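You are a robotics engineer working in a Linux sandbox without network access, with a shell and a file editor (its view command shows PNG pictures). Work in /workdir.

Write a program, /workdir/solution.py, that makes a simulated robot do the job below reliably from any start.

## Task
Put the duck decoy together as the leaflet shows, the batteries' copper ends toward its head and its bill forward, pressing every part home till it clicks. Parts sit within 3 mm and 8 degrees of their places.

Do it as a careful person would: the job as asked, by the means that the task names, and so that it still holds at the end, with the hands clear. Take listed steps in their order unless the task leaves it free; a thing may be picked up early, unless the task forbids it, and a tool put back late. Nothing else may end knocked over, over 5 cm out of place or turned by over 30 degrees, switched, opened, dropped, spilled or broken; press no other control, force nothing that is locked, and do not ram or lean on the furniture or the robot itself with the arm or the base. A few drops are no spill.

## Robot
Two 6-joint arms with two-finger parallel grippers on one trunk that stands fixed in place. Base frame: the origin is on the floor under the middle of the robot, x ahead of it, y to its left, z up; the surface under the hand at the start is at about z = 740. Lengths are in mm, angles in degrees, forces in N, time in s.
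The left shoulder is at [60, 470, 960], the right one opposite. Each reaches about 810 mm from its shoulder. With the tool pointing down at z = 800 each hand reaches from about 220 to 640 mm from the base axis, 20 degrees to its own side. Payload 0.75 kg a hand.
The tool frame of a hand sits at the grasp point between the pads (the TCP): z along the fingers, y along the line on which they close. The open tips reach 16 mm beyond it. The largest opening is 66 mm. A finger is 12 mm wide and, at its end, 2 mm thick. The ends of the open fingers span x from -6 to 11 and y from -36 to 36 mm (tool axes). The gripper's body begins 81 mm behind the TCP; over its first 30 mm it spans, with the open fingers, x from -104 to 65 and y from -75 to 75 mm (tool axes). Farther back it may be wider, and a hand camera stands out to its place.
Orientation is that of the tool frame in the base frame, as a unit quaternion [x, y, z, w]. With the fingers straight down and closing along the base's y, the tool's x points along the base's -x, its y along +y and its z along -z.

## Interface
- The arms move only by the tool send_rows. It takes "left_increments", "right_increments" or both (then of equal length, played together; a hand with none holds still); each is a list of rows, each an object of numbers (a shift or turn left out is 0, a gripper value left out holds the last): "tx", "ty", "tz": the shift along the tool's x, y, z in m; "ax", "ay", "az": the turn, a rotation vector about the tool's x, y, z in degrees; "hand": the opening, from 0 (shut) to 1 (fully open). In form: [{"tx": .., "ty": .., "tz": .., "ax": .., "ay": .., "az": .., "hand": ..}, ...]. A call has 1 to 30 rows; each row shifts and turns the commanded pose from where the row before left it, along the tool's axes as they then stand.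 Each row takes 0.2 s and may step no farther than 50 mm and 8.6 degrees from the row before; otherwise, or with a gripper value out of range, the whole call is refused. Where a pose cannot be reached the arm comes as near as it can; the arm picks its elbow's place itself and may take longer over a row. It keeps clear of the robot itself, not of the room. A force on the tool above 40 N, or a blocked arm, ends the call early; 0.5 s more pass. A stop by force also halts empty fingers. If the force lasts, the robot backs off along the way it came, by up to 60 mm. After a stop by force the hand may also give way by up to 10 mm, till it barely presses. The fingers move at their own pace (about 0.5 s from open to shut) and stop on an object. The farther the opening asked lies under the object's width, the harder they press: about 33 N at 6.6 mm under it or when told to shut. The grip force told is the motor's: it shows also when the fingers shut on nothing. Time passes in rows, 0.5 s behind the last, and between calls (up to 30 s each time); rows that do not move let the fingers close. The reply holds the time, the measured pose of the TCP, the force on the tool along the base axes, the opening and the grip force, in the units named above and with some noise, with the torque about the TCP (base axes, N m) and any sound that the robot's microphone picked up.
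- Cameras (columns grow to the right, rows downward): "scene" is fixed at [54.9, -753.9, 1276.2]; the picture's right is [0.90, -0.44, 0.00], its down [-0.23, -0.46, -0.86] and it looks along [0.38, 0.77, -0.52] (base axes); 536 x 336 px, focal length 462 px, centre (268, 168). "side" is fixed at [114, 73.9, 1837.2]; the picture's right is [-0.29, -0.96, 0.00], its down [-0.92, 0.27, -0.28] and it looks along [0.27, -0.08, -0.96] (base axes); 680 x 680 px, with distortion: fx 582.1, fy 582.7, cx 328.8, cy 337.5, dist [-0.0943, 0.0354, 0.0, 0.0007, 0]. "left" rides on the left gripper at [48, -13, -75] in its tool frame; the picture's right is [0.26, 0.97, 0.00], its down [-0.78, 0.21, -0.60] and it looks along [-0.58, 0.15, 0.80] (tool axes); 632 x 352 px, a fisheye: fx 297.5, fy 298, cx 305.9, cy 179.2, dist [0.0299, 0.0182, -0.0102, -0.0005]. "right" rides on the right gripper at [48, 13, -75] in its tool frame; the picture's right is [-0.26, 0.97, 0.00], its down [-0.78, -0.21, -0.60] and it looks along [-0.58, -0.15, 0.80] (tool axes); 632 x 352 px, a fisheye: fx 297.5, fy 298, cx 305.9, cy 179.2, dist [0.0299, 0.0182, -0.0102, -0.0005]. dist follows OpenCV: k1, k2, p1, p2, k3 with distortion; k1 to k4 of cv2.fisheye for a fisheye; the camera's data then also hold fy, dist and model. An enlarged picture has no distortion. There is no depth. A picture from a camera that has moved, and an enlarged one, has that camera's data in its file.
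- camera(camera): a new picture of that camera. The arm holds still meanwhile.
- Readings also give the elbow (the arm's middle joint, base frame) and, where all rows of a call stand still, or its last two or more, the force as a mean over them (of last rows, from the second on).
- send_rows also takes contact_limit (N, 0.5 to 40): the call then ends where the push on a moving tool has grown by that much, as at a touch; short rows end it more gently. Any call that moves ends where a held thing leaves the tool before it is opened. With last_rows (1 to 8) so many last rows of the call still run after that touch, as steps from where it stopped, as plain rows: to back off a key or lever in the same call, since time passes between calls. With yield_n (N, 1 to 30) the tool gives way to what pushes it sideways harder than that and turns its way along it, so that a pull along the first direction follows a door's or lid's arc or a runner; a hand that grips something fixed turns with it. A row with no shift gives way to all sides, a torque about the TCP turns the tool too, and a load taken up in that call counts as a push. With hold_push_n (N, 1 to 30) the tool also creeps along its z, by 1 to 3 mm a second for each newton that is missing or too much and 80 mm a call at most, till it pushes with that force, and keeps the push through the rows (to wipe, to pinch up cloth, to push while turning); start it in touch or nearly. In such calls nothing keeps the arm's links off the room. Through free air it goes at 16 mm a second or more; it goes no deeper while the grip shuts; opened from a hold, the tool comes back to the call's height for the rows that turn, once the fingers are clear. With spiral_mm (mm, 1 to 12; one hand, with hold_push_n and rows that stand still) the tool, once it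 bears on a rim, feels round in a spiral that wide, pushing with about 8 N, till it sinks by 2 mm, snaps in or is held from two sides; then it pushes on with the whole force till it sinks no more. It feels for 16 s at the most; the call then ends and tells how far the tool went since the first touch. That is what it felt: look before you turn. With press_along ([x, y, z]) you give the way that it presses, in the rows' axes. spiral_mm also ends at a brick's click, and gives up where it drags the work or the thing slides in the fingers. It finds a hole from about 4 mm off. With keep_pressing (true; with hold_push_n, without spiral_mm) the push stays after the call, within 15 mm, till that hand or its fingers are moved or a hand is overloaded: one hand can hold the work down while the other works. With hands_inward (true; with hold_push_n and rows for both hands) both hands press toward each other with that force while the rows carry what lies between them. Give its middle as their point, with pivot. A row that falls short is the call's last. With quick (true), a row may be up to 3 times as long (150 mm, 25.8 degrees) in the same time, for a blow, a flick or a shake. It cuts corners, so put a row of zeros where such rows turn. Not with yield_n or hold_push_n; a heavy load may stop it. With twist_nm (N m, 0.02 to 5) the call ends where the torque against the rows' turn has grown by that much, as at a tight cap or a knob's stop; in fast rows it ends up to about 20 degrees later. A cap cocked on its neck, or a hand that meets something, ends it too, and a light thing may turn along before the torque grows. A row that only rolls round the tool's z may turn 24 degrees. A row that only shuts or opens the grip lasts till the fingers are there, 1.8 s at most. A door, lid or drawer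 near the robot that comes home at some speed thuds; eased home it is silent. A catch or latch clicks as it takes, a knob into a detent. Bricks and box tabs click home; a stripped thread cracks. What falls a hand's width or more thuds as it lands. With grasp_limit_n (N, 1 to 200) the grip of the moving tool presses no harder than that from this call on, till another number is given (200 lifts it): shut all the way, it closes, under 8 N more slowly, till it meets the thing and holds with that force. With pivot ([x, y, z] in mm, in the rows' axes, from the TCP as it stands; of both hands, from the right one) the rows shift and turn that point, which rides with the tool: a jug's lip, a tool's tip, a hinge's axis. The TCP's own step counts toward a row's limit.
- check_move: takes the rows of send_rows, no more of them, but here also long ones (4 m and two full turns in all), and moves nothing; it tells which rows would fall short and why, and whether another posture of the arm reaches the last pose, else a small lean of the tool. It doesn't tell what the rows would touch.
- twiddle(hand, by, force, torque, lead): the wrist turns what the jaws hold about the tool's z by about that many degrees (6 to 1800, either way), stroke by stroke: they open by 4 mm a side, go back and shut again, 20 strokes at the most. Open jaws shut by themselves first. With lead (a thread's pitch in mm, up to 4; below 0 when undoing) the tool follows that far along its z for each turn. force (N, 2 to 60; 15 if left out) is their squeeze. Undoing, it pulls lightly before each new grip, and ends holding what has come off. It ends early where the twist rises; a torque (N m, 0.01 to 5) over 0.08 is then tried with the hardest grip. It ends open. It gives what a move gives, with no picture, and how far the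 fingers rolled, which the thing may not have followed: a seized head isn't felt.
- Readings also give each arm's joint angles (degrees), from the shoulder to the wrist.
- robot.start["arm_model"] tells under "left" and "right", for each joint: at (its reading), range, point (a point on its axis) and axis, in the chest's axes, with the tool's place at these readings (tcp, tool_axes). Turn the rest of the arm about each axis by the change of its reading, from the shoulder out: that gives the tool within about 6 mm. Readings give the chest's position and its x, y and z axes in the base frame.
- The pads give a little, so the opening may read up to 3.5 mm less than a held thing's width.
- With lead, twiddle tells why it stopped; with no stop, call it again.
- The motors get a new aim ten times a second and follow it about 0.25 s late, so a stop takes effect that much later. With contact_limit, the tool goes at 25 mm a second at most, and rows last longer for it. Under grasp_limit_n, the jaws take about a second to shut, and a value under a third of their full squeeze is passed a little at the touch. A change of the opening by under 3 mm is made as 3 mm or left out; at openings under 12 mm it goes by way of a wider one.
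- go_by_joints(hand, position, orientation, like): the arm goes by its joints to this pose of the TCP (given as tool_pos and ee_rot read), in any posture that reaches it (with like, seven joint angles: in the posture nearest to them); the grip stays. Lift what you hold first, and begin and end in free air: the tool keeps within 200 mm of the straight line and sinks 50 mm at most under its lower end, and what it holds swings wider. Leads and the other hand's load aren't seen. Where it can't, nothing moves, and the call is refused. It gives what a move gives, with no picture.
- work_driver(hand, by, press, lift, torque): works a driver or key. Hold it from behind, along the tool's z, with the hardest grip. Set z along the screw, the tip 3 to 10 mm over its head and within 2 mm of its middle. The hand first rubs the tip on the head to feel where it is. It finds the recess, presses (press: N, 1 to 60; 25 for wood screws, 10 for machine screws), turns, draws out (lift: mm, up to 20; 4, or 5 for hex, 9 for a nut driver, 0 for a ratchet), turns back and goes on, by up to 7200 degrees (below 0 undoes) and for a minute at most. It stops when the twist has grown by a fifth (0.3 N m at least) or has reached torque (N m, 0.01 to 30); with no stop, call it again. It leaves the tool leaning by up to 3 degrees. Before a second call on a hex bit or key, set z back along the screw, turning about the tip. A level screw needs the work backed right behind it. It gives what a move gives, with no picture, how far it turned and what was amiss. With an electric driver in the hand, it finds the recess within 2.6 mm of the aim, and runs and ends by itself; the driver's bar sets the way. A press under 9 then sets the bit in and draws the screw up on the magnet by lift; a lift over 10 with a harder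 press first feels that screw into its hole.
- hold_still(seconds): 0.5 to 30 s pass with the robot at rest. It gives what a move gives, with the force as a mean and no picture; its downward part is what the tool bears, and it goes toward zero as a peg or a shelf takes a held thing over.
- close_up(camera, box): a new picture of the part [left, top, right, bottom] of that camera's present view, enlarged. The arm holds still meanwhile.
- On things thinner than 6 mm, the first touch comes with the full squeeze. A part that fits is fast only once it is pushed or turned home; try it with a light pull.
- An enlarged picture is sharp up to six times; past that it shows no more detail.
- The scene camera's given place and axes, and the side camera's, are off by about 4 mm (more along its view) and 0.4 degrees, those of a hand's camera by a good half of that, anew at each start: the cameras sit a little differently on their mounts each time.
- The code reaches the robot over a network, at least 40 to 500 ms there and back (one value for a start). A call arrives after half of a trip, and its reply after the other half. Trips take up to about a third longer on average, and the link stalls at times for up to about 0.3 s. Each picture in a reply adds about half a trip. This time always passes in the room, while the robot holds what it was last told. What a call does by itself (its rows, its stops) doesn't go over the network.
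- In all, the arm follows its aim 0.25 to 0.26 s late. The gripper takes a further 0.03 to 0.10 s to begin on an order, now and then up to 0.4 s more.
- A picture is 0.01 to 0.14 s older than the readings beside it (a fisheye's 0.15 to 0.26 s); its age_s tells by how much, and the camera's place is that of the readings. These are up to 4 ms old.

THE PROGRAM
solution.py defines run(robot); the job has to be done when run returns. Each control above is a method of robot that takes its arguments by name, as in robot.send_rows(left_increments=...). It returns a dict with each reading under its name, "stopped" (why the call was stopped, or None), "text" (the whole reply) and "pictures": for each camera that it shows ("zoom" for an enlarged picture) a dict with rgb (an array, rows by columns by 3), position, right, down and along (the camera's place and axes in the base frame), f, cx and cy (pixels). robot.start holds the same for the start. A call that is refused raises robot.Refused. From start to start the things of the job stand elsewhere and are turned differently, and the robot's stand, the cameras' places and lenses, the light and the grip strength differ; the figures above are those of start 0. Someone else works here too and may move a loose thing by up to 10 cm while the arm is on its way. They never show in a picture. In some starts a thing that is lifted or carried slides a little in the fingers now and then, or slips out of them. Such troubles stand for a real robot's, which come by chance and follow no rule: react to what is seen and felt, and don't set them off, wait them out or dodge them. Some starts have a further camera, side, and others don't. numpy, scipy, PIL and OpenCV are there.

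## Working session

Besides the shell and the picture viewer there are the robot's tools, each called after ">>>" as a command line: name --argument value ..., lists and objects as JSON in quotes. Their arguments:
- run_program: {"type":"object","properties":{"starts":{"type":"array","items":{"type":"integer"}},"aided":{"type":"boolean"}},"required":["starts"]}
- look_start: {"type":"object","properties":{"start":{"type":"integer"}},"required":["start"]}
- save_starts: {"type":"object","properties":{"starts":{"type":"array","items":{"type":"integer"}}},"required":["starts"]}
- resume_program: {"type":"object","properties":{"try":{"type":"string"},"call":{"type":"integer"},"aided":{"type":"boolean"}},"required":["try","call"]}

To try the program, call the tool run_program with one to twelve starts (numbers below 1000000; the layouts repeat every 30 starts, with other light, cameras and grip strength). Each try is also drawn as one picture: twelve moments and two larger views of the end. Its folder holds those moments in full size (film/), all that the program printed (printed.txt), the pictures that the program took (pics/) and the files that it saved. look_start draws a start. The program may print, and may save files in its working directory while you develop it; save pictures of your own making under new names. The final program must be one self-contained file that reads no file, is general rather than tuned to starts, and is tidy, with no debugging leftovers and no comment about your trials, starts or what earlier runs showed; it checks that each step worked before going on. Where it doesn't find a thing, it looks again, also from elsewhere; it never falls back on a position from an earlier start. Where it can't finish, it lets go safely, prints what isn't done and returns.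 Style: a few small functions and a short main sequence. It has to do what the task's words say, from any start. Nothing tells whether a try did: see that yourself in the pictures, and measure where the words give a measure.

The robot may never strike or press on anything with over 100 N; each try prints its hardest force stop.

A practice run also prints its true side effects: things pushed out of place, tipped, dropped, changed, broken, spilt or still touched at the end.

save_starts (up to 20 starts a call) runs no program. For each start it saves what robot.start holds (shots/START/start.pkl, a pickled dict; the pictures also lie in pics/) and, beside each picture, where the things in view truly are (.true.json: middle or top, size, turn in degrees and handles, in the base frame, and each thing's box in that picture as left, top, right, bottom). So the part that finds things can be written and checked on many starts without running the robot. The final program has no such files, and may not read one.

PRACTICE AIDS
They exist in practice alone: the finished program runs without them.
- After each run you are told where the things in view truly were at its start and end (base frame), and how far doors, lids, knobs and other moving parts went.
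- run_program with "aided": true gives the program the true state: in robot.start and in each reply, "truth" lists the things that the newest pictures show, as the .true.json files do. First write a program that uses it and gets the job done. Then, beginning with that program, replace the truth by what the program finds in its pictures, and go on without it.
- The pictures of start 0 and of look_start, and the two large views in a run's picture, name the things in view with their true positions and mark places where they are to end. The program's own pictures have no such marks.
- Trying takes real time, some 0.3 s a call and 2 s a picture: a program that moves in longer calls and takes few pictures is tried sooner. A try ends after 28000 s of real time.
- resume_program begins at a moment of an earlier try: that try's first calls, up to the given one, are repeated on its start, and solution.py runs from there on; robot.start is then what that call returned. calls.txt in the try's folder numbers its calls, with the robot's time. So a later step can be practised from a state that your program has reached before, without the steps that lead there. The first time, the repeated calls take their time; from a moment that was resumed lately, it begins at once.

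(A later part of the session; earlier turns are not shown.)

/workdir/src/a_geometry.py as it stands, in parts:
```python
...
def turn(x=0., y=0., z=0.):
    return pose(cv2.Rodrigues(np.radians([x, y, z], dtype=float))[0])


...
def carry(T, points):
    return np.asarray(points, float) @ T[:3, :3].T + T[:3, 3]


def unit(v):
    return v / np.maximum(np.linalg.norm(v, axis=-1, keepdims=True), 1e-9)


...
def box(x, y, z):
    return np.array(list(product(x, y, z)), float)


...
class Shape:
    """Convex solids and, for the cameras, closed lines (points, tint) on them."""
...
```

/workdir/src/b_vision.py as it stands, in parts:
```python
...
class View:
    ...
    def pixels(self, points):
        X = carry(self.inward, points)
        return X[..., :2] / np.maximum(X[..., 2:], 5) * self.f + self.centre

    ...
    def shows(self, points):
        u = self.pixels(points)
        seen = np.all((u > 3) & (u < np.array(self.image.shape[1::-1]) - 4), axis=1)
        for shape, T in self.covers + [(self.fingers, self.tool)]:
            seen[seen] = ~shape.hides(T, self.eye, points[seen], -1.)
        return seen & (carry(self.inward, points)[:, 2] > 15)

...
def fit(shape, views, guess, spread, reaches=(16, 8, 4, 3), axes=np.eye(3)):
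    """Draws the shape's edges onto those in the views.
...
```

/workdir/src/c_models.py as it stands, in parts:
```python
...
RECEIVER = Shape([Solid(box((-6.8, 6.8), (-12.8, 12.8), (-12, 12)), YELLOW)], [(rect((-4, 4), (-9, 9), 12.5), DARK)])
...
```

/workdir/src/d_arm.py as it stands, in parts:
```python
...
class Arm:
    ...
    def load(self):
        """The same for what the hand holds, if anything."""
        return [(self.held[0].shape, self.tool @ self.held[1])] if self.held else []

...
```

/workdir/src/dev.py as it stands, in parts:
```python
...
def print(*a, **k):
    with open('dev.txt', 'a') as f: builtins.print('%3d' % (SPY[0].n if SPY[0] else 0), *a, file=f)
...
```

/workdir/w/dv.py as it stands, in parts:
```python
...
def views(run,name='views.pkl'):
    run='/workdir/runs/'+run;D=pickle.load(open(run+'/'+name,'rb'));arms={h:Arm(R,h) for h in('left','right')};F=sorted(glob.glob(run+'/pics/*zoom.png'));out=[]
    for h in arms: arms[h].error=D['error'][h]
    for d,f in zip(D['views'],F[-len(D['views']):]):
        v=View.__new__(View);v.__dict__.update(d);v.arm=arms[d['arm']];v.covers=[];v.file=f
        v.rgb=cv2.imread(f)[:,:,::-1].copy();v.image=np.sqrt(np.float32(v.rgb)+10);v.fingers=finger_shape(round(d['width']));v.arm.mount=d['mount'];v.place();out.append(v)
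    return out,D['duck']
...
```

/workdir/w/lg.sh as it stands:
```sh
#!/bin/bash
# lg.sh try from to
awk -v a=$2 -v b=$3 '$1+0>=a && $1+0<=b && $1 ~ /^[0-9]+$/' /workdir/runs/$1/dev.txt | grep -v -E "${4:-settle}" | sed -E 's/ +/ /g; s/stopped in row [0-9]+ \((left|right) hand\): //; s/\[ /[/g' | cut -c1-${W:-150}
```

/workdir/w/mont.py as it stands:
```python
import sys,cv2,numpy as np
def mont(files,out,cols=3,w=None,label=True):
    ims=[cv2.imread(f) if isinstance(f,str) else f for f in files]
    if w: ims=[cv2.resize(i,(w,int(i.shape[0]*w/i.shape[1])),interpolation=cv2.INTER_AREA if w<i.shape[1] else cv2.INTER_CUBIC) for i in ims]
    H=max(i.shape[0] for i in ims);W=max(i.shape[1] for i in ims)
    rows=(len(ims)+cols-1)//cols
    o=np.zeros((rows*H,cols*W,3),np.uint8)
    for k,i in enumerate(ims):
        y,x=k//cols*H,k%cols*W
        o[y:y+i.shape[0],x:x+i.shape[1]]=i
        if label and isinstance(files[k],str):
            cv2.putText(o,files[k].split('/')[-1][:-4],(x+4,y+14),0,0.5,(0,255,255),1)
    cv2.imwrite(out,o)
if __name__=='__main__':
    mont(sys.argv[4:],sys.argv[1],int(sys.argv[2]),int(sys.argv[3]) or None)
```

```bash
cd /workdir; W=170 w/lg.sh 029_start9 196 400
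```

```text
196 look battery [-0.4 -0.1 0.1 0.2 -0.6 -0.6] 0.82 191
196 STATE s2 call 196 time 464.9 real 471
196 receiver 35 L26[0.2 0. -1. ] R14[-0.1 0.6 -0.8] L26[0. -1. -0.1] L26[0. 0. -1.] [643.6 358.7 746.3]
200 look receiver [-0.9 1. 2.4 0.3 4.2 1.8] 0.80 220
202 at grasp [-0.4 0.2 -1. 0. 0.1 0.3] [-4.6 1.1 0.4]
203 width 25.0 26 [0.4 0.1 -1.1 -0. -0.1 0.3] [-4.4 1.1 1.2]
205 in hand [-0. 0.4 -0.6 -0. -0.1 -0.2] 0.67 76 slid [3.4 1. -3.9 -0.5 -33.5 -0.3] 0.70 76
205 wide [0.6 1.2 -0.4 -6. -61.9 -2.4] 0.98 42 False
205 receiver 31 held R14[-0.1 1. -0.1] L26[-0. -0.9 -0.3] L26[0. 0. -1.] [414.7 -65. 918.6]
208 in hand [0.7 -0.3 -1.9 1.5 3.4 0.5] 0.68 79 slid [0.5 0.4 0.6 0.7 -25.3 -0. ] 0.70 71
208 wide [-2.4 1.3 0. 2.1 2.3 2.8] 0.68 78 False
212 look receiver [2.7 -0.3 -0.3 2. 0.3 0.6] 0.86 111
214 at grasp [-0. 0.4 0.2 -0.1 -0.1 0.3] [-3.1 -1.4 1.3]
215 width 14.5 14 [1.6 0.8 -0.4 -0.2 0.1 -0.1] [-0.8 -0.8 0.5]
218 in hand [0.8 -0. -1.4 -0.2 -0.8 -0.8] 1.00 29 slid [1. 0. -1.7 0.2 -1.1 -0.6] 1.00 29
218 receiver 17 held L26[-0. -0.9 -0.5] L26[-0.3 -0. -1. ] [381.5 -95.3 957.2]
224 in hand [-0.6 -0. 0.6 0.9 -1. 1.8] 0.96 25 slid [-0.8 0. 1.2 0.8 -0.9 0.8] 1.00 26
228 wide [-2.8 0.8 1.9 1.3 -0.8 -2.4] 0.58 197 False
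228 look receiver [-2.4 2.4 2.3 0.3 -1.4 0.7] 0.58 198
230 at grasp [1. 1. -0.6 0.2 -0.1 -0.2] [-2. 3.2 0.5]
231 width 25.0 26 [-0.2 0. -0.6 0.2 -0.1 -0.2] [-4. 5. 1.9]
234 in hand [-2.2 -1.7 -1.8 -3.8 0.6 -1.6] 0.57 83 slid [2.3 -2.4 -9.9 -1.3 -4.8 -0.3] 0.67 91
234 wide [1.4 14.6 3.1 -6. 1.6 -9.6] 0.72 86 True
234 receiver 37 held R25[-0.3 0.9 -0.1] L26[-0.3 -0.8 -0.5] L26[-0.3 -0. -1. ] [367.1 -67.1 923.9]
240 in hand [-2.1 0.5 3.5 -0.1 1.1 0.9] 0.65 77 slid [-2.8 0.1 4.8 -0.4 1.5 0.8] 0.68 78
240 wide [0.9 0.5 -5. -4.4 9.4 -0.3] 0.74 92 True
244 wide [-3.4 -3.8 -12. -7.8 -5.4 2.7] 0.83 149 True
244 look receiver [-3.4 -3.8 -12. -7.8 -5.4 2.7] 0.83 149
244 the receiver is not as it was seen before
244 receiver 3 held L26[-0.2 0. -1. ] [365.5 100.7 844.8]
249 in hand [-0. 0. -0. -0. 0.1 0. ] 0.25 73 slid [3.7 -2. -12.2 -2.5 -8.4 0.1] 0.74 92
249 wide [-0.9 -1.5 12.4 6.9 -8.2 -0. ] 0.75 92 False
254 duck [-0.2 -0.3 0.6 -0.2 -0.2 -0.2] 0.97 244
254 duck [-1. 0.4 0. 0. -0.2 -0.1] 0.96 213
254 wide [2.5 1.7 -12. 6.1 1.8 0.7] 0.56 134 False
254 second [-0.1 -0.3 0.5 -0.7 -0.4 0.1] 2 0.55 137
254 the receiver has slid in the fingers
254 receiver 35 held R14[-0.3 1. 0.1] L26[-0. -0.9 -0.4] L26[-0.3 -0. -1. ] [417.1 -114. 916.6]
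257 in hand [2. -0.2 -1.1 2. -3. 1.1] 0.67 95 slid [0.1 -0.3 -2.2 -0.4 -14.1 0.1] 0.68 90
257 wide [-2.6 2.5 0.6 -9.8 -2.9 -2.6] 0.70 98 False
261 wide [12.4 -11.9 -3. 5.1 1.2 -7.6] 0.87 126 True
261 look receiver [12.4 -11.9 -3. 5.1 1.2 -7.6] 0.87 126
261 the receiver is not as it was seen before
261 receiver 34 held R14[-0.4 0.9 -0. ] L26[-0. -1. -0.2] L26[-0.3 -0. -1. ] [410.8 -143.5 981.1]
266 in hand [1.8 -0.3 1.2 1.3 -0.9 -0.1] 0.49 68 slid [7.7 -0.8 -9.4 1. -6.9 -0.9] 0.69 75
266 wide [-6.5 10.7 9.1 5.7 4.1 5.4] 0.74 92 False
270 look receiver [0.4 -3. 0.1 0.7 0.4 -0.5] 0.84 101
272 at grasp [-0. -0.3 0.5 0.1 0.2 -0.2] [3.8 1.1 -2.4]
273 width 13.2 14 [0.1 -0. 0.5 -0.1 0.2 -0.3] [2.4 1.1 0.6]
276 in hand [4.1 -0.2 -0. -2.5 -0.2 -0.6] 0.75 32 slid [5.3 0.2 -8.2 -2.9 5.1 0.2] 0.97 34
276 wide [5.8 -6.5 4.9 3.1 1.7 -4.7] 1.00 34 False
276 receiver 21 held L26[0.2 -1. -0.1] L26[0. 0. -1.] [454.4 -73. 972. ]
281 in hand [-0.2 -0.7 -1.9 -2.6 3.4 0. ] 0.76 33 slid [0.9 0. -7. -0.4 5.2 0.5] 1.00 33
281 wide [2.5 -6.8 -1.6 -1.4 1.5 -4.7] 1.00 34 False
286 wide [0. 0.7 -6.3 56.1 15.9 -3.8] 0.53 211 False
286 look receiver [0.7 -2.8 -2.8 1.9 1.3 -0.7] 0.55 173
288 at grasp [0.2 0.6 -0.7 0.1 0. 0.1] [-2.5 2.5 0.6]
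289 width 24.8 26 [0.5 0.2 -1. 0.3 -0.1 0.2] [-3.2 5.1 0.7]
292 in hand [5.3 -0.8 -0.4 0.2 -2.7 -0.1] 0.68 92 slid [5.9 0.8 -1.6 0.3 -3.1 -0.3] 0.64 88
292 wide [-2.9 1.9 -5.5 -3. 0.9 3.6] 0.68 97 False
292 receiver 3 held L26[-0.1 0. -1. ] [365.5 100.7 844.8]
297 in hand [0.1 0.1 -0.1 0. 0.2 -0. ] 0.49 88 slid [2.1 -1.4 -5.1 -1.1 -0.6 -0.5] 0.73 101
297 wide [-1.7 -1.2 4.8 2.3 -0.6 0.9] 0.74 101 False
302 duck [-0.4 -0.1 0. -0.2 -0.2 -0.2] 0.93 213
302 duck [-1. 0.4 -0.7 0. -0.3 -0.1] 0.96 221
302 wide [3.8 3.3 -12.9 -0.9 4.3 -0.3] 0.59 134 False
302 second [2.7 -4.6 -7.3 -0.9 6.7 -2.1] 2 0.58 139
307 above [0.7 -0.5 7. -0.5 -0.4 0.1] F [-4.7 6.8 14.7]
308 in 5 [3.3 -0.6 15.6 -1.3 -1.1 0.3] F [-3.4 5.8 25.7] 25.0 False
308 the receiver caught on its way in
309 receiver 39 held R25[0. 1. -0.2] L26[-0. -0.7 -0.7] L26[-0.5 -0. -0.9] [449.4 -66.1 935.6]
313 in hand [0.7 2. 2.8 -0.6 6. 1.3] 0.64 101 slid [0.4 2.3 3.6 -1.1 6.4 0.9] 0.70 100
313 wide [2.4 -1.8 -3.5 -2.3 -0.8 -6.2] 0.71 100 False
317 wide [5.5 -2.8 -6.8 10.4 -6.7 -13. ] 0.93 160 True
317 look receiver [5.5 -2.8 -6.8 10.4 -6.7 -13. ] 0.93 160
317 the receiver is not as it was seen before
317 receiver 8 held L26[0.2 0. -1. ] [365.5 100.7 844.8]
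323 in hand [-0. -0.5 -0. 0. 0. 0. ] 0.16 88 slid [-2.5 -1.4 -0.5 0.6 2.7 -0.9] 0.36 86
323 wide [6.5 -0.1 -0.5 -8.8 43.9 14.1] 0.74 74 True
328 duck [-0.9 0.1 -0.1 -0.1 0. 0. ] 0.84 156
328 duck [-1.1 -0.3 0.6 0.3 0. 0. ] 0.95 196
328 wide [-2.7 -0.8 1.7 14.4 -39.7 2.8] 0.66 145 True
328 second [0.2 0.1 -0.3 -0.4 0.1 -0.1] 2 0.47 136
328 the receiver has slid in the fingers
328 receiver 38 held R14[0.2 0.8 -0.6] L26[-0.1 -1. -0.2] L26[-0.3 -0. -1. ] [460.1 -59.8 993.2]
331 in hand [0.1 0.3 2. -0. 1.2 1. ] 0.72 80 slid [2.3 0.3 -0.6 -0.2 17.7 1.2] 0.88 64
331 wide [-0.8 -0.9 0.9 -9.3 0. -9.9] 0.84 68 False
335 wide [-2.8 5. 1. 38.8 8.9 23.5] 0.98 129 True
335 look receiver [-2.8 5. 1. 38.8 8.9 23.5] 0.98 129
335 the receiver is not as it was seen before
335 receiver 2 held L26[-0.2 0. -1. ] [365.5 100.7 844.8]
341 in hand [0.2 0.3 -0. -0. 0. 0. ] 0.10 88 slid [3.6 -1.2 -1. -0.1 -0.2 -1.1] 0.67 94
341 wide [-0.9 1. -4.2 4.4 -46. -4. ] 0.76 74 False
346 duck [-1. 0.4 -0.1 -0.1 -0. 0.1] 0.86 211
346 duck [-0.1 0.2 -0.9 0.1 -0.1 0. ] 0.99 276
346 wide [0.7 0.2 1.1 0.7 1.2 -0.3] 0.56 133 False
346 second [0.6 0.2 0.9 -0.2 1. 0.2] 2 0.57 127
348 above [0.7 -0.3 1.6 -0.3 -0.2 -0.2] F [0.2 -1.7 -1.5]
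349 in 5 [0.5 -0.7 4.9 -0.4 -0.2 0. ] F [-2.1 1.7 18.3] 24.8 False
350 felt [-5.2 9.7 9. -1.4 -0.3 -0.4] F [1.5 -2.8 6.3] 24.8 False
350 the receiver caught on its way in
351 receiver 2 held L26[-0.2 0. -1. ] [365.5 100.7 844.8]
354 in hand [-0.4 -0.2 -0.2 0.1 0.1 -0. ] 0.49 94 slid [-0.4 -0.4 -1.1 1.4 2.1 -0.3] 0.67 95
354 wide [-3.5 0.4 -1.5 3.1 -44.5 -2.3] 0.74 76 False
359 duck [-0.5 -0.5 0.3 -0.1 -0.2 -0.3] 0.95 160
359 duck [0.1 0.2 -0.7 0.1 -0. 0. ] 1.00 283
359 wide [-0.9 -0.5 -1.3 3.5 -2.2 -3.1] 0.61 135 False
359 second [0.4 0. 0.4 -0. 0.6 0.6] 2 0.60 136
361 above [0.3 -0.1 -0.1 -0.1 -0. -0.2] F [1. -0.5 -1.1]
362 in 5 [0.2 -1.8 -1.3 -0.3 0.1 0.1] F [1. -2.2 1.7] 24.8 False
363 in 0 [0.2 -1.7 1.1 -0.2 -0. 0.2] F [2.2 -2.5 13.7] 24.8 False
364 press 8 [0.3 -1.7 1. -0.2 -0.1 0.2] F [0.2 0.4 14.6] 24.8 False
365 press 14 [0.2 -1.8 0.9 -0.3 -0. 0.2] F [3. -2.4 20. ] 24.8 False
366 press 20 [0.2 -1.8 0.8 -0.3 -0. 0.2] F [1.3 -2.6 21.7] 24.8 False
367 press 6.666666666666667 [-0. -1.8 0.9 -0.3 -0. 0.1] F [1.2 0.8 15.1] 24.8 False
369 poke left [-0.3 -0. -1. ]
373 wide [-5.9 -0.7 2.7 -16.4 -18.8 5.5] 0.67 125 False
373 look receiver [-0.6 3.4 0.2 3.4 2.4 -0.6] 0.53 210
375 at grasp [0. 0.5 -1. 0.2 0.3 -0.3] [3.3 0.6 10.6]
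376 press 8 [0. 0.1 -0.2 0.1 -0.1 0.2] F [-0.9 0.7 11. ] 0.0 False
377 press 14 [0.2 0.1 -0.3 0. -0.2 0.2] F [0.9 -1.6 18.3] 0.0 False
378 press 20 [0.2 0.2 -0.4 0. -0.2 0.2] F [2.2 -2.9 22.3] 0.0 False
379 press 26 [0.2 0.2 -0.4 -0.1 -0.1 0.2] F [4.6 -2.8 26.6] 0.0 False
380 press 32 [0.3 0.1 -0.5 -0.1 -0.2 0.2] F [5. -3.6 33.3] 0.0 False
381 ** None the force on the tool passed its limit a []
381 press 38 [-1.7 -0.5 1.3 -0.3 -0.1 0.1] F [0.1 0.4 1.7] 0.0 False
382 the receiver has not clicked
382 receiver 12 L26[-0.3 -0. -1. ] L26[-0.3 -0. -1. ] [365.5 98.9 845.7]
386 wide [2.8 2.2 3.1 -0.2 -58.6 2.4] 0.72 166 True
386 look receiver [2.8 2.2 3.1 -0.2 -58.6 2.4] 0.72 166
386 the receiver is not as it was seen before
386 receiver 45 L26[-0.3 -0. -1. ] R14[0.8 0.4 -0.4] L26[0.1 -1. -0.1] L26[-0.3 -0. -1. ] [368.3 101.1 848.9]
390 wide [-0.9 -0.8 -1.4 -4. 0.2 2.8] 0.71 161 False
390 look receiver [-0.1 -0.1 -0.1 0.6 0.3 -0.3] 0.72 162
394 at grasp [-0.6 -0.2 -1.6 0.1 0.3 0. ] [1.2 -0.4 1.3]
395 width 25.0 26 [-1. -0.8 -1.7 0.1 0.4 -0.1] [-0.2 1.9 6.2]
397 in hand [0. 0.6 1.1 -1.4 -2.5 -0.3] 0.70 66 slid [-2.5 0.6 3.8 -0.9 -21. -0. ] 0.77 77
397 wide [-6.3 -1.1 -7.1 0. -18.6 0.7] 0.94 49 False
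397 receiver 49 held R25[0.1 1. -0.1] L26[0.2 -0.5 -0.8] L26[-0.3 -0. -1. ] [452.8 -35.4 972.9]
400 in hand [-0.6 0.6 2.1 0.5 -2.9 0.1] 0.75 71 slid [-1.3 0.4 3.5 -0.1 -0.7 -0. ] 0.82 65
400 wide [1.1 -4.4 0.2 2.6 1.7 5.9] 0.78 74 False
```

```bash
cd /workdir; cat w/ins.py; python3 w/ins.py receiver 029; cat w/sv.py
```

```text
import sys,re,glob
# one line per insertion: part, grasp, duck fit, settle miss, depths, felt, presses
def nums(s): return [float(x) for x in re.findall(r'-?\d+\.?\d*', s)]
for f in sorted(sum((glob.glob('/workdir/runs/%s*/dev.txt'%t) for t in sys.argv[2:]),[]),key=lambda f:(f.split('/')[-2][:3],int(f.split('start')[-1].split('/')[0]))):
    cur=None;out=[]
    for l in open(f):
        l=re.sub(' +',' ',l.strip()).replace('[ ','[')
        m=re.match(r'(\d+) (\w+) \d+ held (\S+?\[[^]]*\]) \[',l)
        if m:
            cur=[m[2],f.split('/')[-2],m[1],m[3]];out.append(cur);continue
        if re.match(r'\d+ (\w+ \d+ |STATE)',l) and not re.match(r'\d+ (in|press|width|poke|duck|second) ',l): cur=None
        if not cur: continue
        v=lambda k=3:' '.join('%.1f'%x for x in nums(re.search(r'\[([^]]*)\]',l)[1])[:k])
        w=l.split()
        if w[1]=='duck': cur.append('d(%s)%s'%(v(),w[-1]))
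        elif w[1]=='second': cur.append('S(%s)%s'%(v(6),l.split(']')[-1]))
        elif w[1]=='check': cur.append('C(%s)'%v(6))
        elif w[1]=='above': cur.append('a(%s)'%v())
        elif w[1]=='in' and w[2]!='hand': cur.append('%s(%s)'%(w[2],v()))
        elif w[1]=='felt': cur.append('f(%s)'%v())
        elif w[1]=='press':
            if '.' not in w[2]:
                if cur[-1].startswith('p') and cur[-1][1].isdigit(): cur.pop()
                cur.append('p%s(%s)'%(w[2],v()))
        elif w[1]=='poke': cur.append('POKE' if 'None' not in l else 'NOPOKE')
        elif w[1]=='look': cur.append('L(%s)%s'%(v(6 if 'POKE' in cur[-1] else 3),w[-2]))
        elif w[1]=='**':
            for s in ('snap','pop','thud','passed its limit','left the tool'):
                if s in l: cur.append('*'+s[:6])
    for c in out:
        if re.match(sys.argv[1],c[0]): print(' '.join(c[1:]).replace('-0.0','0').replace('0.0','0'))
029_start2 321 L26[-0.2 0. -1. ] d(0 -0.3 -0.8)217 d(-0.8 -0.7 0.4)221 S(0.2 0.1 -1.0 -0.2 0.2 1.1) 2 0.88 114 a(0.6 0.1 -1.3) 5(0.3 -0.2 0.5) 0(0.2 0.5 0.3) p20(0.5 0.6 -0.3) POKE L(-1.5 -0.7 1.6 -2.0 1.7 0.7)0.89 p14(-0.2 0.7 -1.1) *snap p20(0.1 -0.1 -1.8) L(1.3 1.3 3.6)0.82
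029_start5 180 R26[-0.3 -0. -1. ] d(0.4 0 -0.2)221 d(-1.2 -0.2 -0.5)187 S(1.0 -0.6 -4.2 -0.7 0.4 -0.5) 2 0.98 127 a(0.1 0.3 -0.1) 5(0.4 0.1 0.6) 0(0.7 -0.1 1.0) p8(0.6 -0.5 0) *snap p14(1.3 0 -0.9) L(-0.4 0.9 1.4)0.99
029_start8 218 R26[-0.2 -0. -1. ] d(-0.5 0 0.1)238 d(-0.9 -0.2 0)196 S(0 0.1 -0.6 0.7 0.9 0.5) 2 0.85 117 a(0 -0.4 -0.8) 5(0 -0.2 -0.5) 0(0 0 0.2) p8(0.1 0.2 -0.1) *snap p14(0.9 -0.3 -1.3) L(0.7 -0.8 0)0.98
029_start9 244 L26[-0.2 0. -1. ] d(-0.2 -0.3 0.6)244 d(-1.0 0.4 0)213 S(-0.1 -0.3 0.5 -0.7 -0.4 0.1) 2 0.55 137
029_start9 292 L26[-0.1 0. -1. ] d(-0.4 -0.1 0)213 d(-1.0 0.4 -0.7)221 S(2.7 -4.6 -7.3 -0.9 6.7 -2.1) 2 0.58 139 a(0.7 -0.5 7.0) 5(3.3 -0.6 15.6)
029_start9 317 L26[0.2 0. -1. ] d(-0.9 0.1 -0.1)156 d(-1.1 -0.3 0.6)196 S(0.2 0.1 -0.3 -0.4 0.1 -0.1) 2 0.47 136
029_start9 335 L26[-0.2 0. -1. ] d(-1.0 0.4 -0.1)211 d(-0.1 0.2 -0.9)276 S(0.6 0.2 0.9 -0.2 1.0 0.2) 2 0.57 127 a(0.7 -0.3 1.6) 5(0.5 -0.7 4.9) f(-5.2 9.7 9.0)
029_start9 351 L26[-0.2 0. -1. ] d(-0.5 -0.5 0.3)160 d(0.1 0.2 -0.7)283 S(0.4 0 0.4 0 0.6 0.6) 2 0.60 136 a(0.3 -0.1 -0.1) 5(0.2 -1.8 -1.3) 0(0.2 -1.7 1.1) p20(0.2 -1.8 0.8) POKE L(-0.6 3.4 0.2 3.4 2.4 -0.6)0.53 p32(0.3 0.1 -0.5) *passed p38(-1.7 -0.5 1.3)
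029_start9 404 L26[-0.3 -0. -0.9] d(0.2 0 -0.1)221 d(-0.3 0.2 -0.8)256 S(-1.0 -0.4 -1.2 2.2 1.6 -0.7) 2 0.61 155 a(-0.2 0 -0.4) 5(0.1 -0.9 4.0) f(-0.9 -2.1 -0.3) p20(-0.9 -2.2 -0.5) POKE L(1.0 2.8 -0.3 -1.7 -1.1 1.3)0.59 p38(0.1 0.2 -1.4) *passed p44(-1.8 -0.4 0.7)
029_start10 256 L26[-0.2 0. -1. ] d(-0.2 0 -0.2)182 d(-0.3 -0.9 -0.2)217 S(0 0.3 -4.2 -0.8 5.6 -0.4) 2 0.63 122 a(0.3 0.5 0.4) 5(-0.4 0.4 2.3) 0(-1.4 -0.1 2.1) p20(-1.2 0.3 0.7) POKE L(1.8 -1.0 1.3 -0.4 0.8 1.0)0.88 p8(-0.2 0.4 -0.4) *snap p14(0.3 0.5 -1.3) L(0.6 -0.7 1.1)0.94
029_start12 240 L26[0. 0. -1.] d(-0.8 0.2 0.3)197 d(-0.5 -0.3 0.1)176 S(0.5 0 0 0.4 -1.6 0.1) 2 0.84 118 a(-0.7 0.3 -0.8) 5(0.7 -0.3 2.7) f(0.7 0.1 1.1) p20(1.0 0.4 1.1) POKE L(-1.3 -0.2 0.9 -0.2 -0.1 0.2)0.97 p14(0.1 -0.3 -0.2) *snap p20(0.1 0.4 -1.2) L(-0.2 -0.1 1.4)0.96
029_start15 203 R26[-0.2 -0. -1. ] d(-0.2 -0.2 0.3)247 d(-1.3 -0.8 0.1)190 S(-0.1 0.7 -0.6 3.5 0.6 2.0) 2 0.81 122 a(0.1 0 2.2) 5(-0.6 0.3 2.7) f(-0.2 1.6 0.7) p20(-0.3 2.0 0.8) POKE L(0.7 -0.9 1.7 2.5 -0.7 -2.2)0.85 p14(-0.6 -0.1 -1.1) *snap p20(-0.1 0.3 -2.0) L(0.5 1.1 2.0)0.85
029_start28 347 L26[-0.3 -0. -1. ] d(-1.0 -0.4 0.8)184 d(-0.3 -0.2 -0.1)298 S(-0.2 -0.2 -0.5 -0.1 -1.0 0.1) 2 0.98 136 a(0 0.9 0.9) 5(-0.2 0 4.4) *snap f(2.4 -1.0 -1.0) L(0.2 -0.1 1.1)0.87
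from dv import *
import sys,core
from mont import mont
ims=[]
cols,w=int(sys.argv[1]),int(sys.argv[2])
for a in sys.argv[3:]:
    if '_' in a: V,duck=views(a);run=a;continue
    raw=a.endswith('r');n=int(a.rstrip('r'));v=min(V,key=lambda v:abs(v.n-n))
    im=draw(v,[] if raw else [(getattr(core,k),v.camera@T) for k,(T,sc) in getattr(v,'fits',{}).items() if sc>0],scale=w/v.rgb.shape[1])
    cv2.putText(im,'%s %d'%(run,v.n),(4,14),0,.5,(0,255,255),1);ims.append(im)
mont(ims,'/workdir/w/a.png',cols)
```

```bash
cd /workdir/w; export OMP_NUM_THREADS=1 OPENBLAS_NUM_THREADS=1; python3 sv.py 4 330 029_start9 200 205 212 218 228 228r 234 234r 244 254 253r 286r 373 373r 359 358r; cat dv.py
```

```text
from core import *
import pickle,glob,json
np.set_printoptions(precision=2,suppress=True,linewidth=220)
START=pickle.load(open('/workdir/shots/0/start.pkl','rb'))
class R:
    start=START
    hold_still=camera=staticmethod(lambda **k:START)
def views(run,name='views.pkl'):
    run='/workdir/runs/'+run;D=pickle.load(open(run+'/'+name,'rb'));arms={h:Arm(R,h) for h in('left','right')};F=sorted(glob.glob(run+'/pics/*zoom.png'));out=[]
    for h in arms: arms[h].error=D['error'][h]
    for d,f in zip(D['views'],F[-len(D['views']):]):
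        v=View.__new__(View);v.__dict__.update(d);v.arm=arms[d['arm']];v.covers=[];v.file=f
        v.rgb=cv2.imread(f)[:,:,::-1].copy();v.image=np.sqrt(np.float32(v.rgb)+10);v.fingers=finger_shape(round(d['width']));v.arm.mount=d['mount'];v.place();out.append(v)
    return out,D['duck']
def draw(v,items,scale=1.,gamma=.7,crop=None,dots=True):
    im=cv2.resize((255*(v.rgb[:,:,::-1]/255)**gamma).astype(np.uint8),None,fx=scale,fy=scale,interpolation=cv2.INTER_CUBIC)
    for shape,T in items:
        X,n,tint=shape.edges(v,T)
        if not len(X): continue
        u=v.pixels(carry(T,X));at,s=v.crossings(u,n,tint,4);ok=(s*np.exp(-.5*(at/.9)**2)).max(1)>.15
        for p,o in zip(u,ok): cv2.circle(im,tuple(((p+.5)*scale*16-8).astype(int).tolist()),16,(0,255,0) if o else (255,0,255),-1,cv2.LINE_AA,4)
    if crop is not None: x0,y0,x1,y1=(np.array(crop)*scale).astype(int);im=im[y0:y1,x0:x1]
    return im
```

View /workdir/w/a.png

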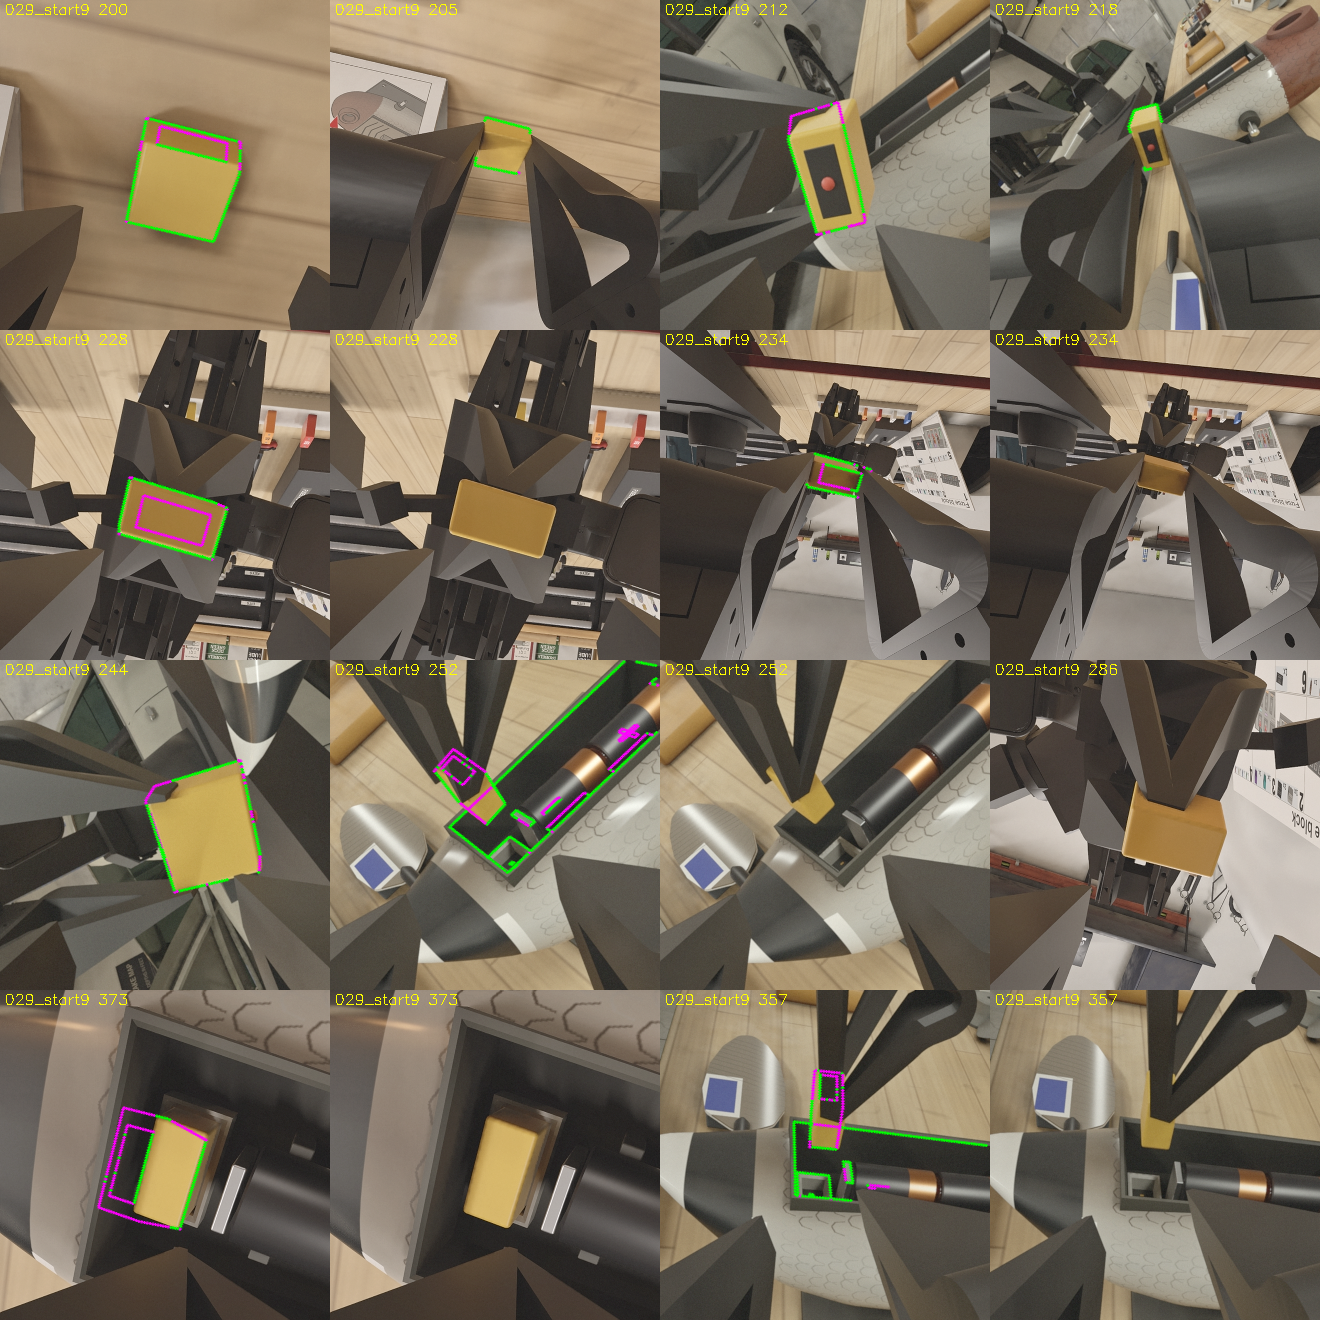

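```bash
cd /workdir; W=170 w/lg.sh 029_start9 60 96 | grep -A6 -E "blob receiver" | head -30; python3 - <<E
import json,glob
for f in glob.glob('/workdir/shots/9/pics/*.true.json')[:4]:
    d=json.load(open(f))
    for t in (d if isinstance(d,list) else d.get('things',d)):
        if 'receiver' in str(t.get('name')): print(t)
E
```

```text
 83 blob receiver [207.8 269.3 -112. ] 0.87 0.78 38
 86 near [220.5 258.5 -117.9 1.7 91.3 -2.2] 0.96 0.92 113
 89 near [220.8 258.7 -117.5 1.6 93.4 -2.9] 0.99 0.97 111
 92 near [220.7 258.5 -118.2 1.8 91.5 -2.4] 0.81 0.68 130
 95 near [221.3 257.1 -120.1 -121.8 0.9 126.9] 0.83 0.74 148
 95 battery [47.9 -275.9 -114.1 -2.8 -0. -155.8]
 95 battery [259.6 -388.8 -113.8 0.9 1. -56. ]
{'name': 'remote receiver', 'centre': [647.0, 351.0, 747.0], 'size': [14.0, 26.0, 25.0], 'yaw': 177.0, 'tilt': 90, 'foot_top_z': [740.0, 754.0], 'box': [464, 539, 483, 557]}
{'name': 'remote receiver', 'centre': [647.0, 351.0, 747.0], 'size': [14.0, 26.0, 25.0], 'yaw': 177.0, 'tilt': 90, 'foot_top_z': [740.0, 754.0], 'box': [153, 91, 164, 102]}
{'name': 'remote receiver', 'centre': [647.0, 351.0, 747.0], 'size': [14.0, 26.0, 25.0], 'yaw': 177.0, 'tilt': 90, 'foot_top_z': [740.0, 754.0]}
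{'name': 'remote receiver', 'centre': [647.0, 351.0, 747.0], 'size': [14.0, 26.0, 25.0], 'yaw': 177.0, 'tilt': 90, 'foot_top_z': [740.0, 754.0], 'box': [327, 219, 344, 236]}
```

```bash
cd /workdir/w; export OMP_NUM_THREADS=1 OPENBLAS_NUM_THREADS=1; python3 sv.py 4 330 029_start9 86 89 92 95 86r 89r 92r 95r
```

```text
(no output)
```

View /workdir/w/a.png

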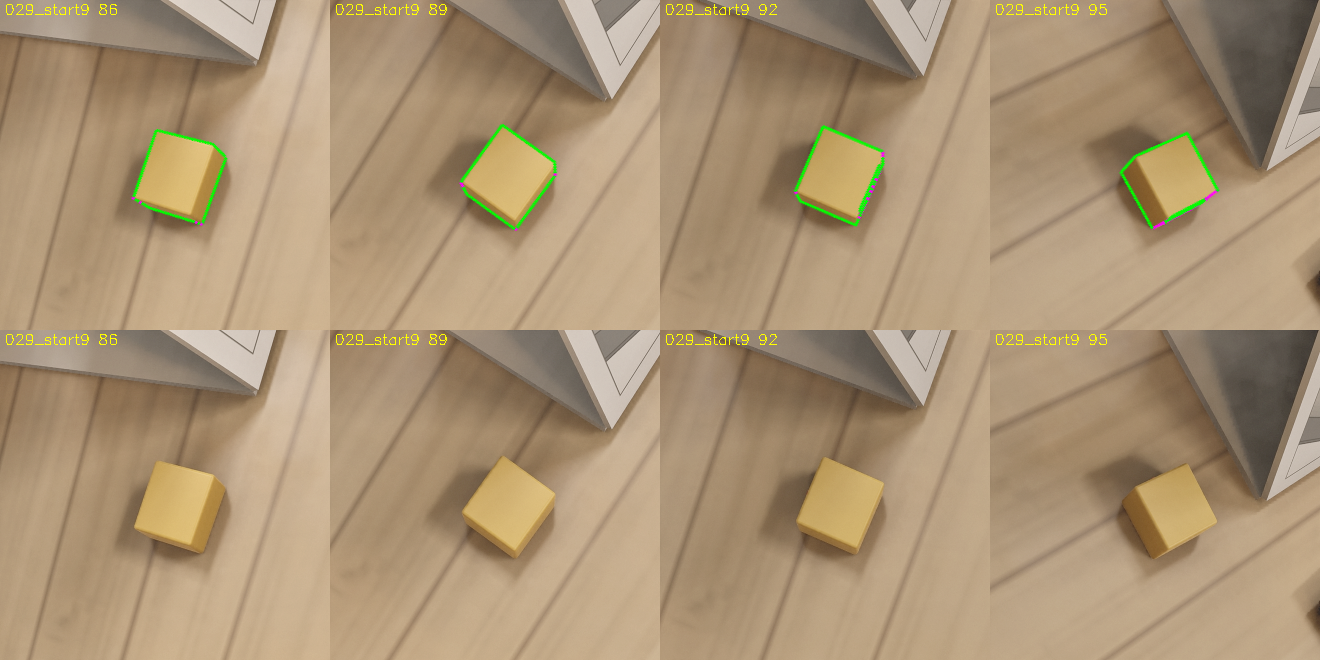

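```bash
cd /workdir/w; export OMP_NUM_THREADS=1 OPENBLAS_NUM_THREADS=1; cat > t30.py <<'E'
from dv import *
import sys
FACES=np.array([turn(x=a) for a in (0,90,180,270)])
BOX=Shape(RECEIVER.solids)
for run in sys.argv[1:]:
    V,duck=views(run);out=[]
    for v in V:
        if 'RECEIVER' in v.fits and v.fits['RECEIVER'][1]>10:
            T=v.camera@v.fits['RECEIVER'][0];m=fit(BOX,[v],T,[2]*6,(8,4,3));T=m.pose
            r=[]
            for k,F in enumerate(T@FACES):
                c=unit(v.eye-carry(F,(0,0,12.5)))@F[:3,2]
                sp=carry(F,box((-2,0,2),(-6.5,-4,4,6.5),[12.5]));sp=sp[v.shows(sp)]
                if c>.2 and len(sp)>=4:
                    u=np.rint(v.pixels(sp)).astype(int);col=v.image[u[:,1],u[:,0]]
                    y=np.log(col[:,0]/col[:,2]);r.append('%d:c%.1f y%.2f(%.2f,%.2f) b%.0f'%(k,c,np.median(y),y.min(),y.max(),np.median(col[:,0])))
            out.append('%d %s'%(v.n,' '.join(r)))
    print(run,' | '.join(out[:14]))
E
python3 t30.py 029_start{2,5,8,9,10,15}
```

```text
029_start2 73 3:c0.5 y0.58(0.56,0.63) b11 | 79 2:c0.5 y0.57(0.56,0.59) b11 | 82 0:c0.2 y0.27(0.25,0.37) b9 | 284 2:c0.3 y0.45(0.44,0.47) b11 | 289 2:c0.3 y0.48(0.47,0.50) b12 | 293 2:c0.3 y0.47(0.44,0.50) b11 | 297  | 304 3:c0.3 y0.51(0.50,0.52) b14 | 310 3:c0.6 y0.55(0.39,0.60) b13 | 315 0:c1.0 y0.02(0.00,0.07) b8 | 321 0:c1.0 y0.01(0.00,0.03) b7 | 327 0:c1.0 y0.01(0.00,0.03) b6 | 330 0:c0.5 y0.14(0.12,0.16) b7 1:c0.8 y0.35(0.13,0.56) b10 | 345 0:c1.0 y0.00(-0.01,0.01) b8
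029_start5 74 0:c0.3 y0.51(0.47,0.57) b11 3:c0.6 y0.61(0.59,0.66) b12 | 77 2:c0.6 y0.59(0.57,0.61) b12 | 80 0:c0.2 y0.27(0.24,0.32) b7 | 161 3:c0.2 y0.52(0.50,0.53) b13 | 166 3:c0.6 y0.55(0.49,0.59) b13 | 169 3:c0.6 y0.59(0.52,0.63) b12 | 174 0:c1.0 y0.14(0.12,0.16) b8 | 180 0:c1.0 y0.10(0.07,0.13) b6 | 186 0:c1.0 y0.09(0.07,0.11) b6 | 189 0:c0.5 y0.06(0.02,0.38) b7 1:c0.7 y0.58(0.10,0.60) b11 | 200 0:c1.0 y0.07(0.05,0.07) b9
029_start8 75 1:c0.2 y0.58(0.56,0.66) b12 | 78 1:c0.6 y0.57(0.54,0.58) b10 2:c0.3 y0.52(0.50,0.55) b12 | 81 1:c0.3 y0.50(0.45,0.52) b11 | 84 0:c0.5 y0.15(0.12,0.17) b7 3:c0.2 y0.52(0.50,0.53) b12 | 199  | 204 1:c0.4 y0.59(0.58,0.62) b12 | 207 1:c0.3 y0.53(0.52,0.54) b14 | 211 0:c1.0 y-0.01(-0.02,0.01) b7 | 218 0:c0.9 y-0.02(-0.03,0.02) b6 | 223 0:c0.9 y-0.01(-0.02,0.00) b6 | 226 0:c0.5 y0.10(0.08,0.12) b6 3:c0.8 y0.36(0.08,0.64) b9 | 240 0:c1.0 y-0.02(-0.03,0.00) b8
029_start9 83 0:c0.4 y0.60(0.57,0.64) b13 | 86 2:c0.4 y0.62(0.61,0.63) b13 | 89 2:c0.2 y0.50(0.47,0.51) b13 | 92  | 95 1:c0.6 y0.62(0.60,0.63) b10 | 200 0:c0.5 y0.63(0.62,0.65) b12 | 205  | 208 0:c0.7 y0.51(0.49,0.53) b12 | 212 2:c1.0 y0.08(0.05,0.09) b7 | 218 2:c0.9 y0.05(0.03,0.08) b6 3:c0.3 y0.33(0.30,0.36) b15 | 224 2:c0.9 y0.03(0.02,0.03) b6 3:c0.3 y0.49(0.47,0.50) b14 | 228 0:c1.0 y0.60(0.58,0.62) b12 | 234 0:c0.9 y0.53(0.40,0.59) b9 | 240 0:c1.0 y0.60(0.56,0.63) b13
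029_start10 80 2:c0.5 y0.62(0.57,0.64) b11 | 83 3:c0.2 y0.52(0.50,0.56) b11 | 86 0:c0.3 y0.20(0.18,0.22) b7 | 215  | 221  | 225  | 229  | 237 3:c0.4 y0.45(0.43,0.48) b13 | 243 3:c0.5 y0.46(0.40,0.60) b11 | 247 0:c1.0 y0.07(0.05,0.09) b6 | 256 0:c0.9 y0.05(0.04,0.08) b5 | 261 0:c1.0 y0.03(0.00,0.04) b6 | 264 0:c0.6 y0.05(0.01,0.10) b6 1:c0.7 y0.58(0.07,0.59) b12 | 279 0:c0.9 y0.05(0.04,0.07) b8 1:c0.2 y0.35(0.29,0.45) b10
029_start15 86 2:c0.4 y0.51(0.41,0.62) b13 | 93 2:c0.3 y0.58(0.55,0.60) b10 | 96 0:c0.4 y0.19(0.16,0.22) b7 1:c0.2 y0.53(0.51,0.54) b12 | 184  | 189 1:c0.3 y0.54(0.52,0.56) b13 | 192 1:c0.6 y0.35(0.31,0.50) b14 | 196 0:c1.0 y0.05(0.03,0.07) b7 | 203 0:c1.0 y0.04(0.02,0.07) b6 | 208 0:c1.0 y0.05(0.01,0.09) b6 | 211 0:c0.4 y0.10(0.06,0.22) b6 3:c0.8 y0.36(0.07,0.62) b8 | 226 0:c0.9 y0.05(0.03,0.06) b9 3:c0.3 y0.25(0.15,0.39) b7 | 234 0:c0.9 y0.05(0.03,0.07) b9 3:c0.2 y0.22(0.14,0.31) b7
```

```bash
cd /workdir/w; export OMP_NUM_THREADS=1 OPENBLAS_NUM_THREADS=1; cat slips.py; python3 slips.py 2>&1 | cut -c1-170 | tail -30; grep -h -B6 -A2 "passed its" ../runs/029_start{2,28}/dev.txt | grep -v settle | sed -E 's/ +/ /g' | cut -c1-150
```

```text
import glob,pickle,sys,numpy as np
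for d in sorted(glob.glob('/workdir/runs/0[2-9]*_start*')):
    try: L=pickle.load(open(d+'/log.pkl','rb'))
    except: continue
    for k,r in enumerate(L):
        if r.get('stopped') and 'held thing' in r['stopped']:
            a='left' if 'left_increments' in r['args'] else 'right'
            print(d.split('/')[-1],r['n'],a,r[a+'_tool_pos'],'prev',L[k-1].get(a+'_tool_pos'),L[k-1].get(a+'_grip_width'),r.get('heard'),r['stopped'][:40],len(r['args'][a+'_increments']))
025_start2 195 left [449.0, 118.4, 970.3] prev None None None stopped in row 13 (left hand): the held  17
026_start10 254 right [462.0, -41.6, 965.6] prev None None None stopped in row 4 (right hand): the held  30
026_start10 287 left [479.8, 277.5, 820.1] prev [451.6, 278.7, 769.8] 34.8 None stopped in row 10 (left hand): the held  10
026_start12 75 right [494.4, -76.7, 1004.6] prev None None thud stopped in row 17 (right hand): the held 24
026_start12 136 left [430.3, -44.5, 812.2] prev [475.4, -47.0, 760.2] 49.0 None stopped in row 10 (left hand): the held  10
026_start15 87 right [478.5, -356.6, 877.9] prev None None thud stopped in row 5 (right hand): the held  12
026_start6 88 right [478.7, -224.5, 821.0] prev [482.1, -226.7, 761.3] 25.1 None stopped in row 10 (right hand): the held 10
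028_start2 77 right [394.7, -139.0, 820.4] prev [393.1, -140.5, 760.4] 49.0 None stopped in row 9 (right hand): the held  9
028_start8 89 right [315.4, -153.0, 824.4] prev [318.0, -146.9, 763.7] 49.0 None stopped in row 11 (right hand): the held 11
029_start10 99 right [469.0, -234.1, 787.8] prev [451.7, -204.0, 767.1] 24.8 None stopped in row 6 (right hand): the held  9
029_start9 482 right [381.9, -143.6, 958.8] prev [392.5, -155.6, 962.7] 33.5 None stopped in row 2 (right hand): the held  2
159 press 8 [ 0.1 0.2 0. -0.2 -0.1 0. ] F [ 0.7 -0.8 13.8] 0.0 False
160 press 14 [-0.2 1.4 -0.2 -0.1 -0.2 0. ] F [ 0.3 2.2 14. ] 0.0 False
161 press 20 [-0.2 1.8 -0.4 0. -0.2 0. ] F [ 3.2 -1.8 21.7] 0.0 False
162 press 26 [-0. 1.8 -0.4 0. -0.3 0. ] F [ 1.8 -2.4 27.4] 0.0 False
163 press 32 [-0. 1.9 -0.3 0. -0.3 0. ] F [ 0.4 1. 28.5] 0.0 False
164 press 38 [ 0.3 1.8 -0.4 0. -0.3 0. ] F [ 5.6 -4.9 37.8] 0.0 False
165 ** None stopped in row 2 (left hand): the force on the tool passed its limit a []
165 press 44 [ 0.2 2.4 -0.2 0.1 -0.2 0. ] F [ 0.1 -0.2 -0.4] 0.0 False
166 the battery has not clicked
166 battery 11 L26[ 0. 0. -1.] L26[ 0. -0. -1.] [463.4 93.7 849.4]
170 look battery [-0.8 -0.1 -0.2 1. 0.7 0.2] 0.91 263
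172 at grasp [-0.3 0.1 -0.7 0.1 -0. 0.1] [-0.2 -1.7 2.3]
173 width 27.5 26 [-0.1 -2.4 -1.3 -0.3 -0.4 -0.2] [ 2.7 -2.7 4.4]
174 ** None stopped in row 5 (left hand): the force on the tool passed its limit a []
174 the left arm was stopped: stopped in row 5 (left hand): the force on the tool passed its limit at 49 N (the readings are from after the stop); the
174 battery 34 held R50[-0.4 0.8 -0.5] L26[ 0. -0.9 -0.3] L26[ 0.3 -0. -1. ] [352.1 -65.5 940.1]
178 in hand [ 0.9 -0.1 -0.6 0.2 0.5 -0.6] 0.18 152 slid [-16.1 9.4 -9.5 -5.9 -49.2 -0.3] 0.17 90
--
173 press 8 [ 0.2 -0.1 -0.1 -0.1 0. 0. ] F [ 1.7 -1.1 16.3] 0.0 False
174 press 14 [ 0.2 -0.1 -0.1 -0.1 0. 0. ] F [ 3.5 -1.7 19.7] 0.0 False
175 press 20 [ 0.2 -0.1 -0.2 -0.2 -0.2 -0. ] F [ 3.6 -2.9 22.5] 0.0 False
176 press 26 [ 0.3 -0.1 -0.2 -0.2 -0.3 -0. ] F [ 3.4 -2.6 25.6] 0.0 False
177 press 32 [ 0.3 -0.1 -0.2 -0.2 -0.3 -0. ] F [ 7.4 -4.3 31.6] 0.0 False
178 press 38 [ 0.3 -0.2 -0.2 -0.2 -0.3 -0. ] F [ 8.8 -4.8 37. ] 0.0 False
179 ** None stopped in row 2 (left hand): the force on the tool passed its limit a []
179 press 44 [-0.1 -0.3 0.3 -0.3 -0.3 -0. ] F [0.7 0.2 0.3] 0.0 False
180 the battery has not clicked
```

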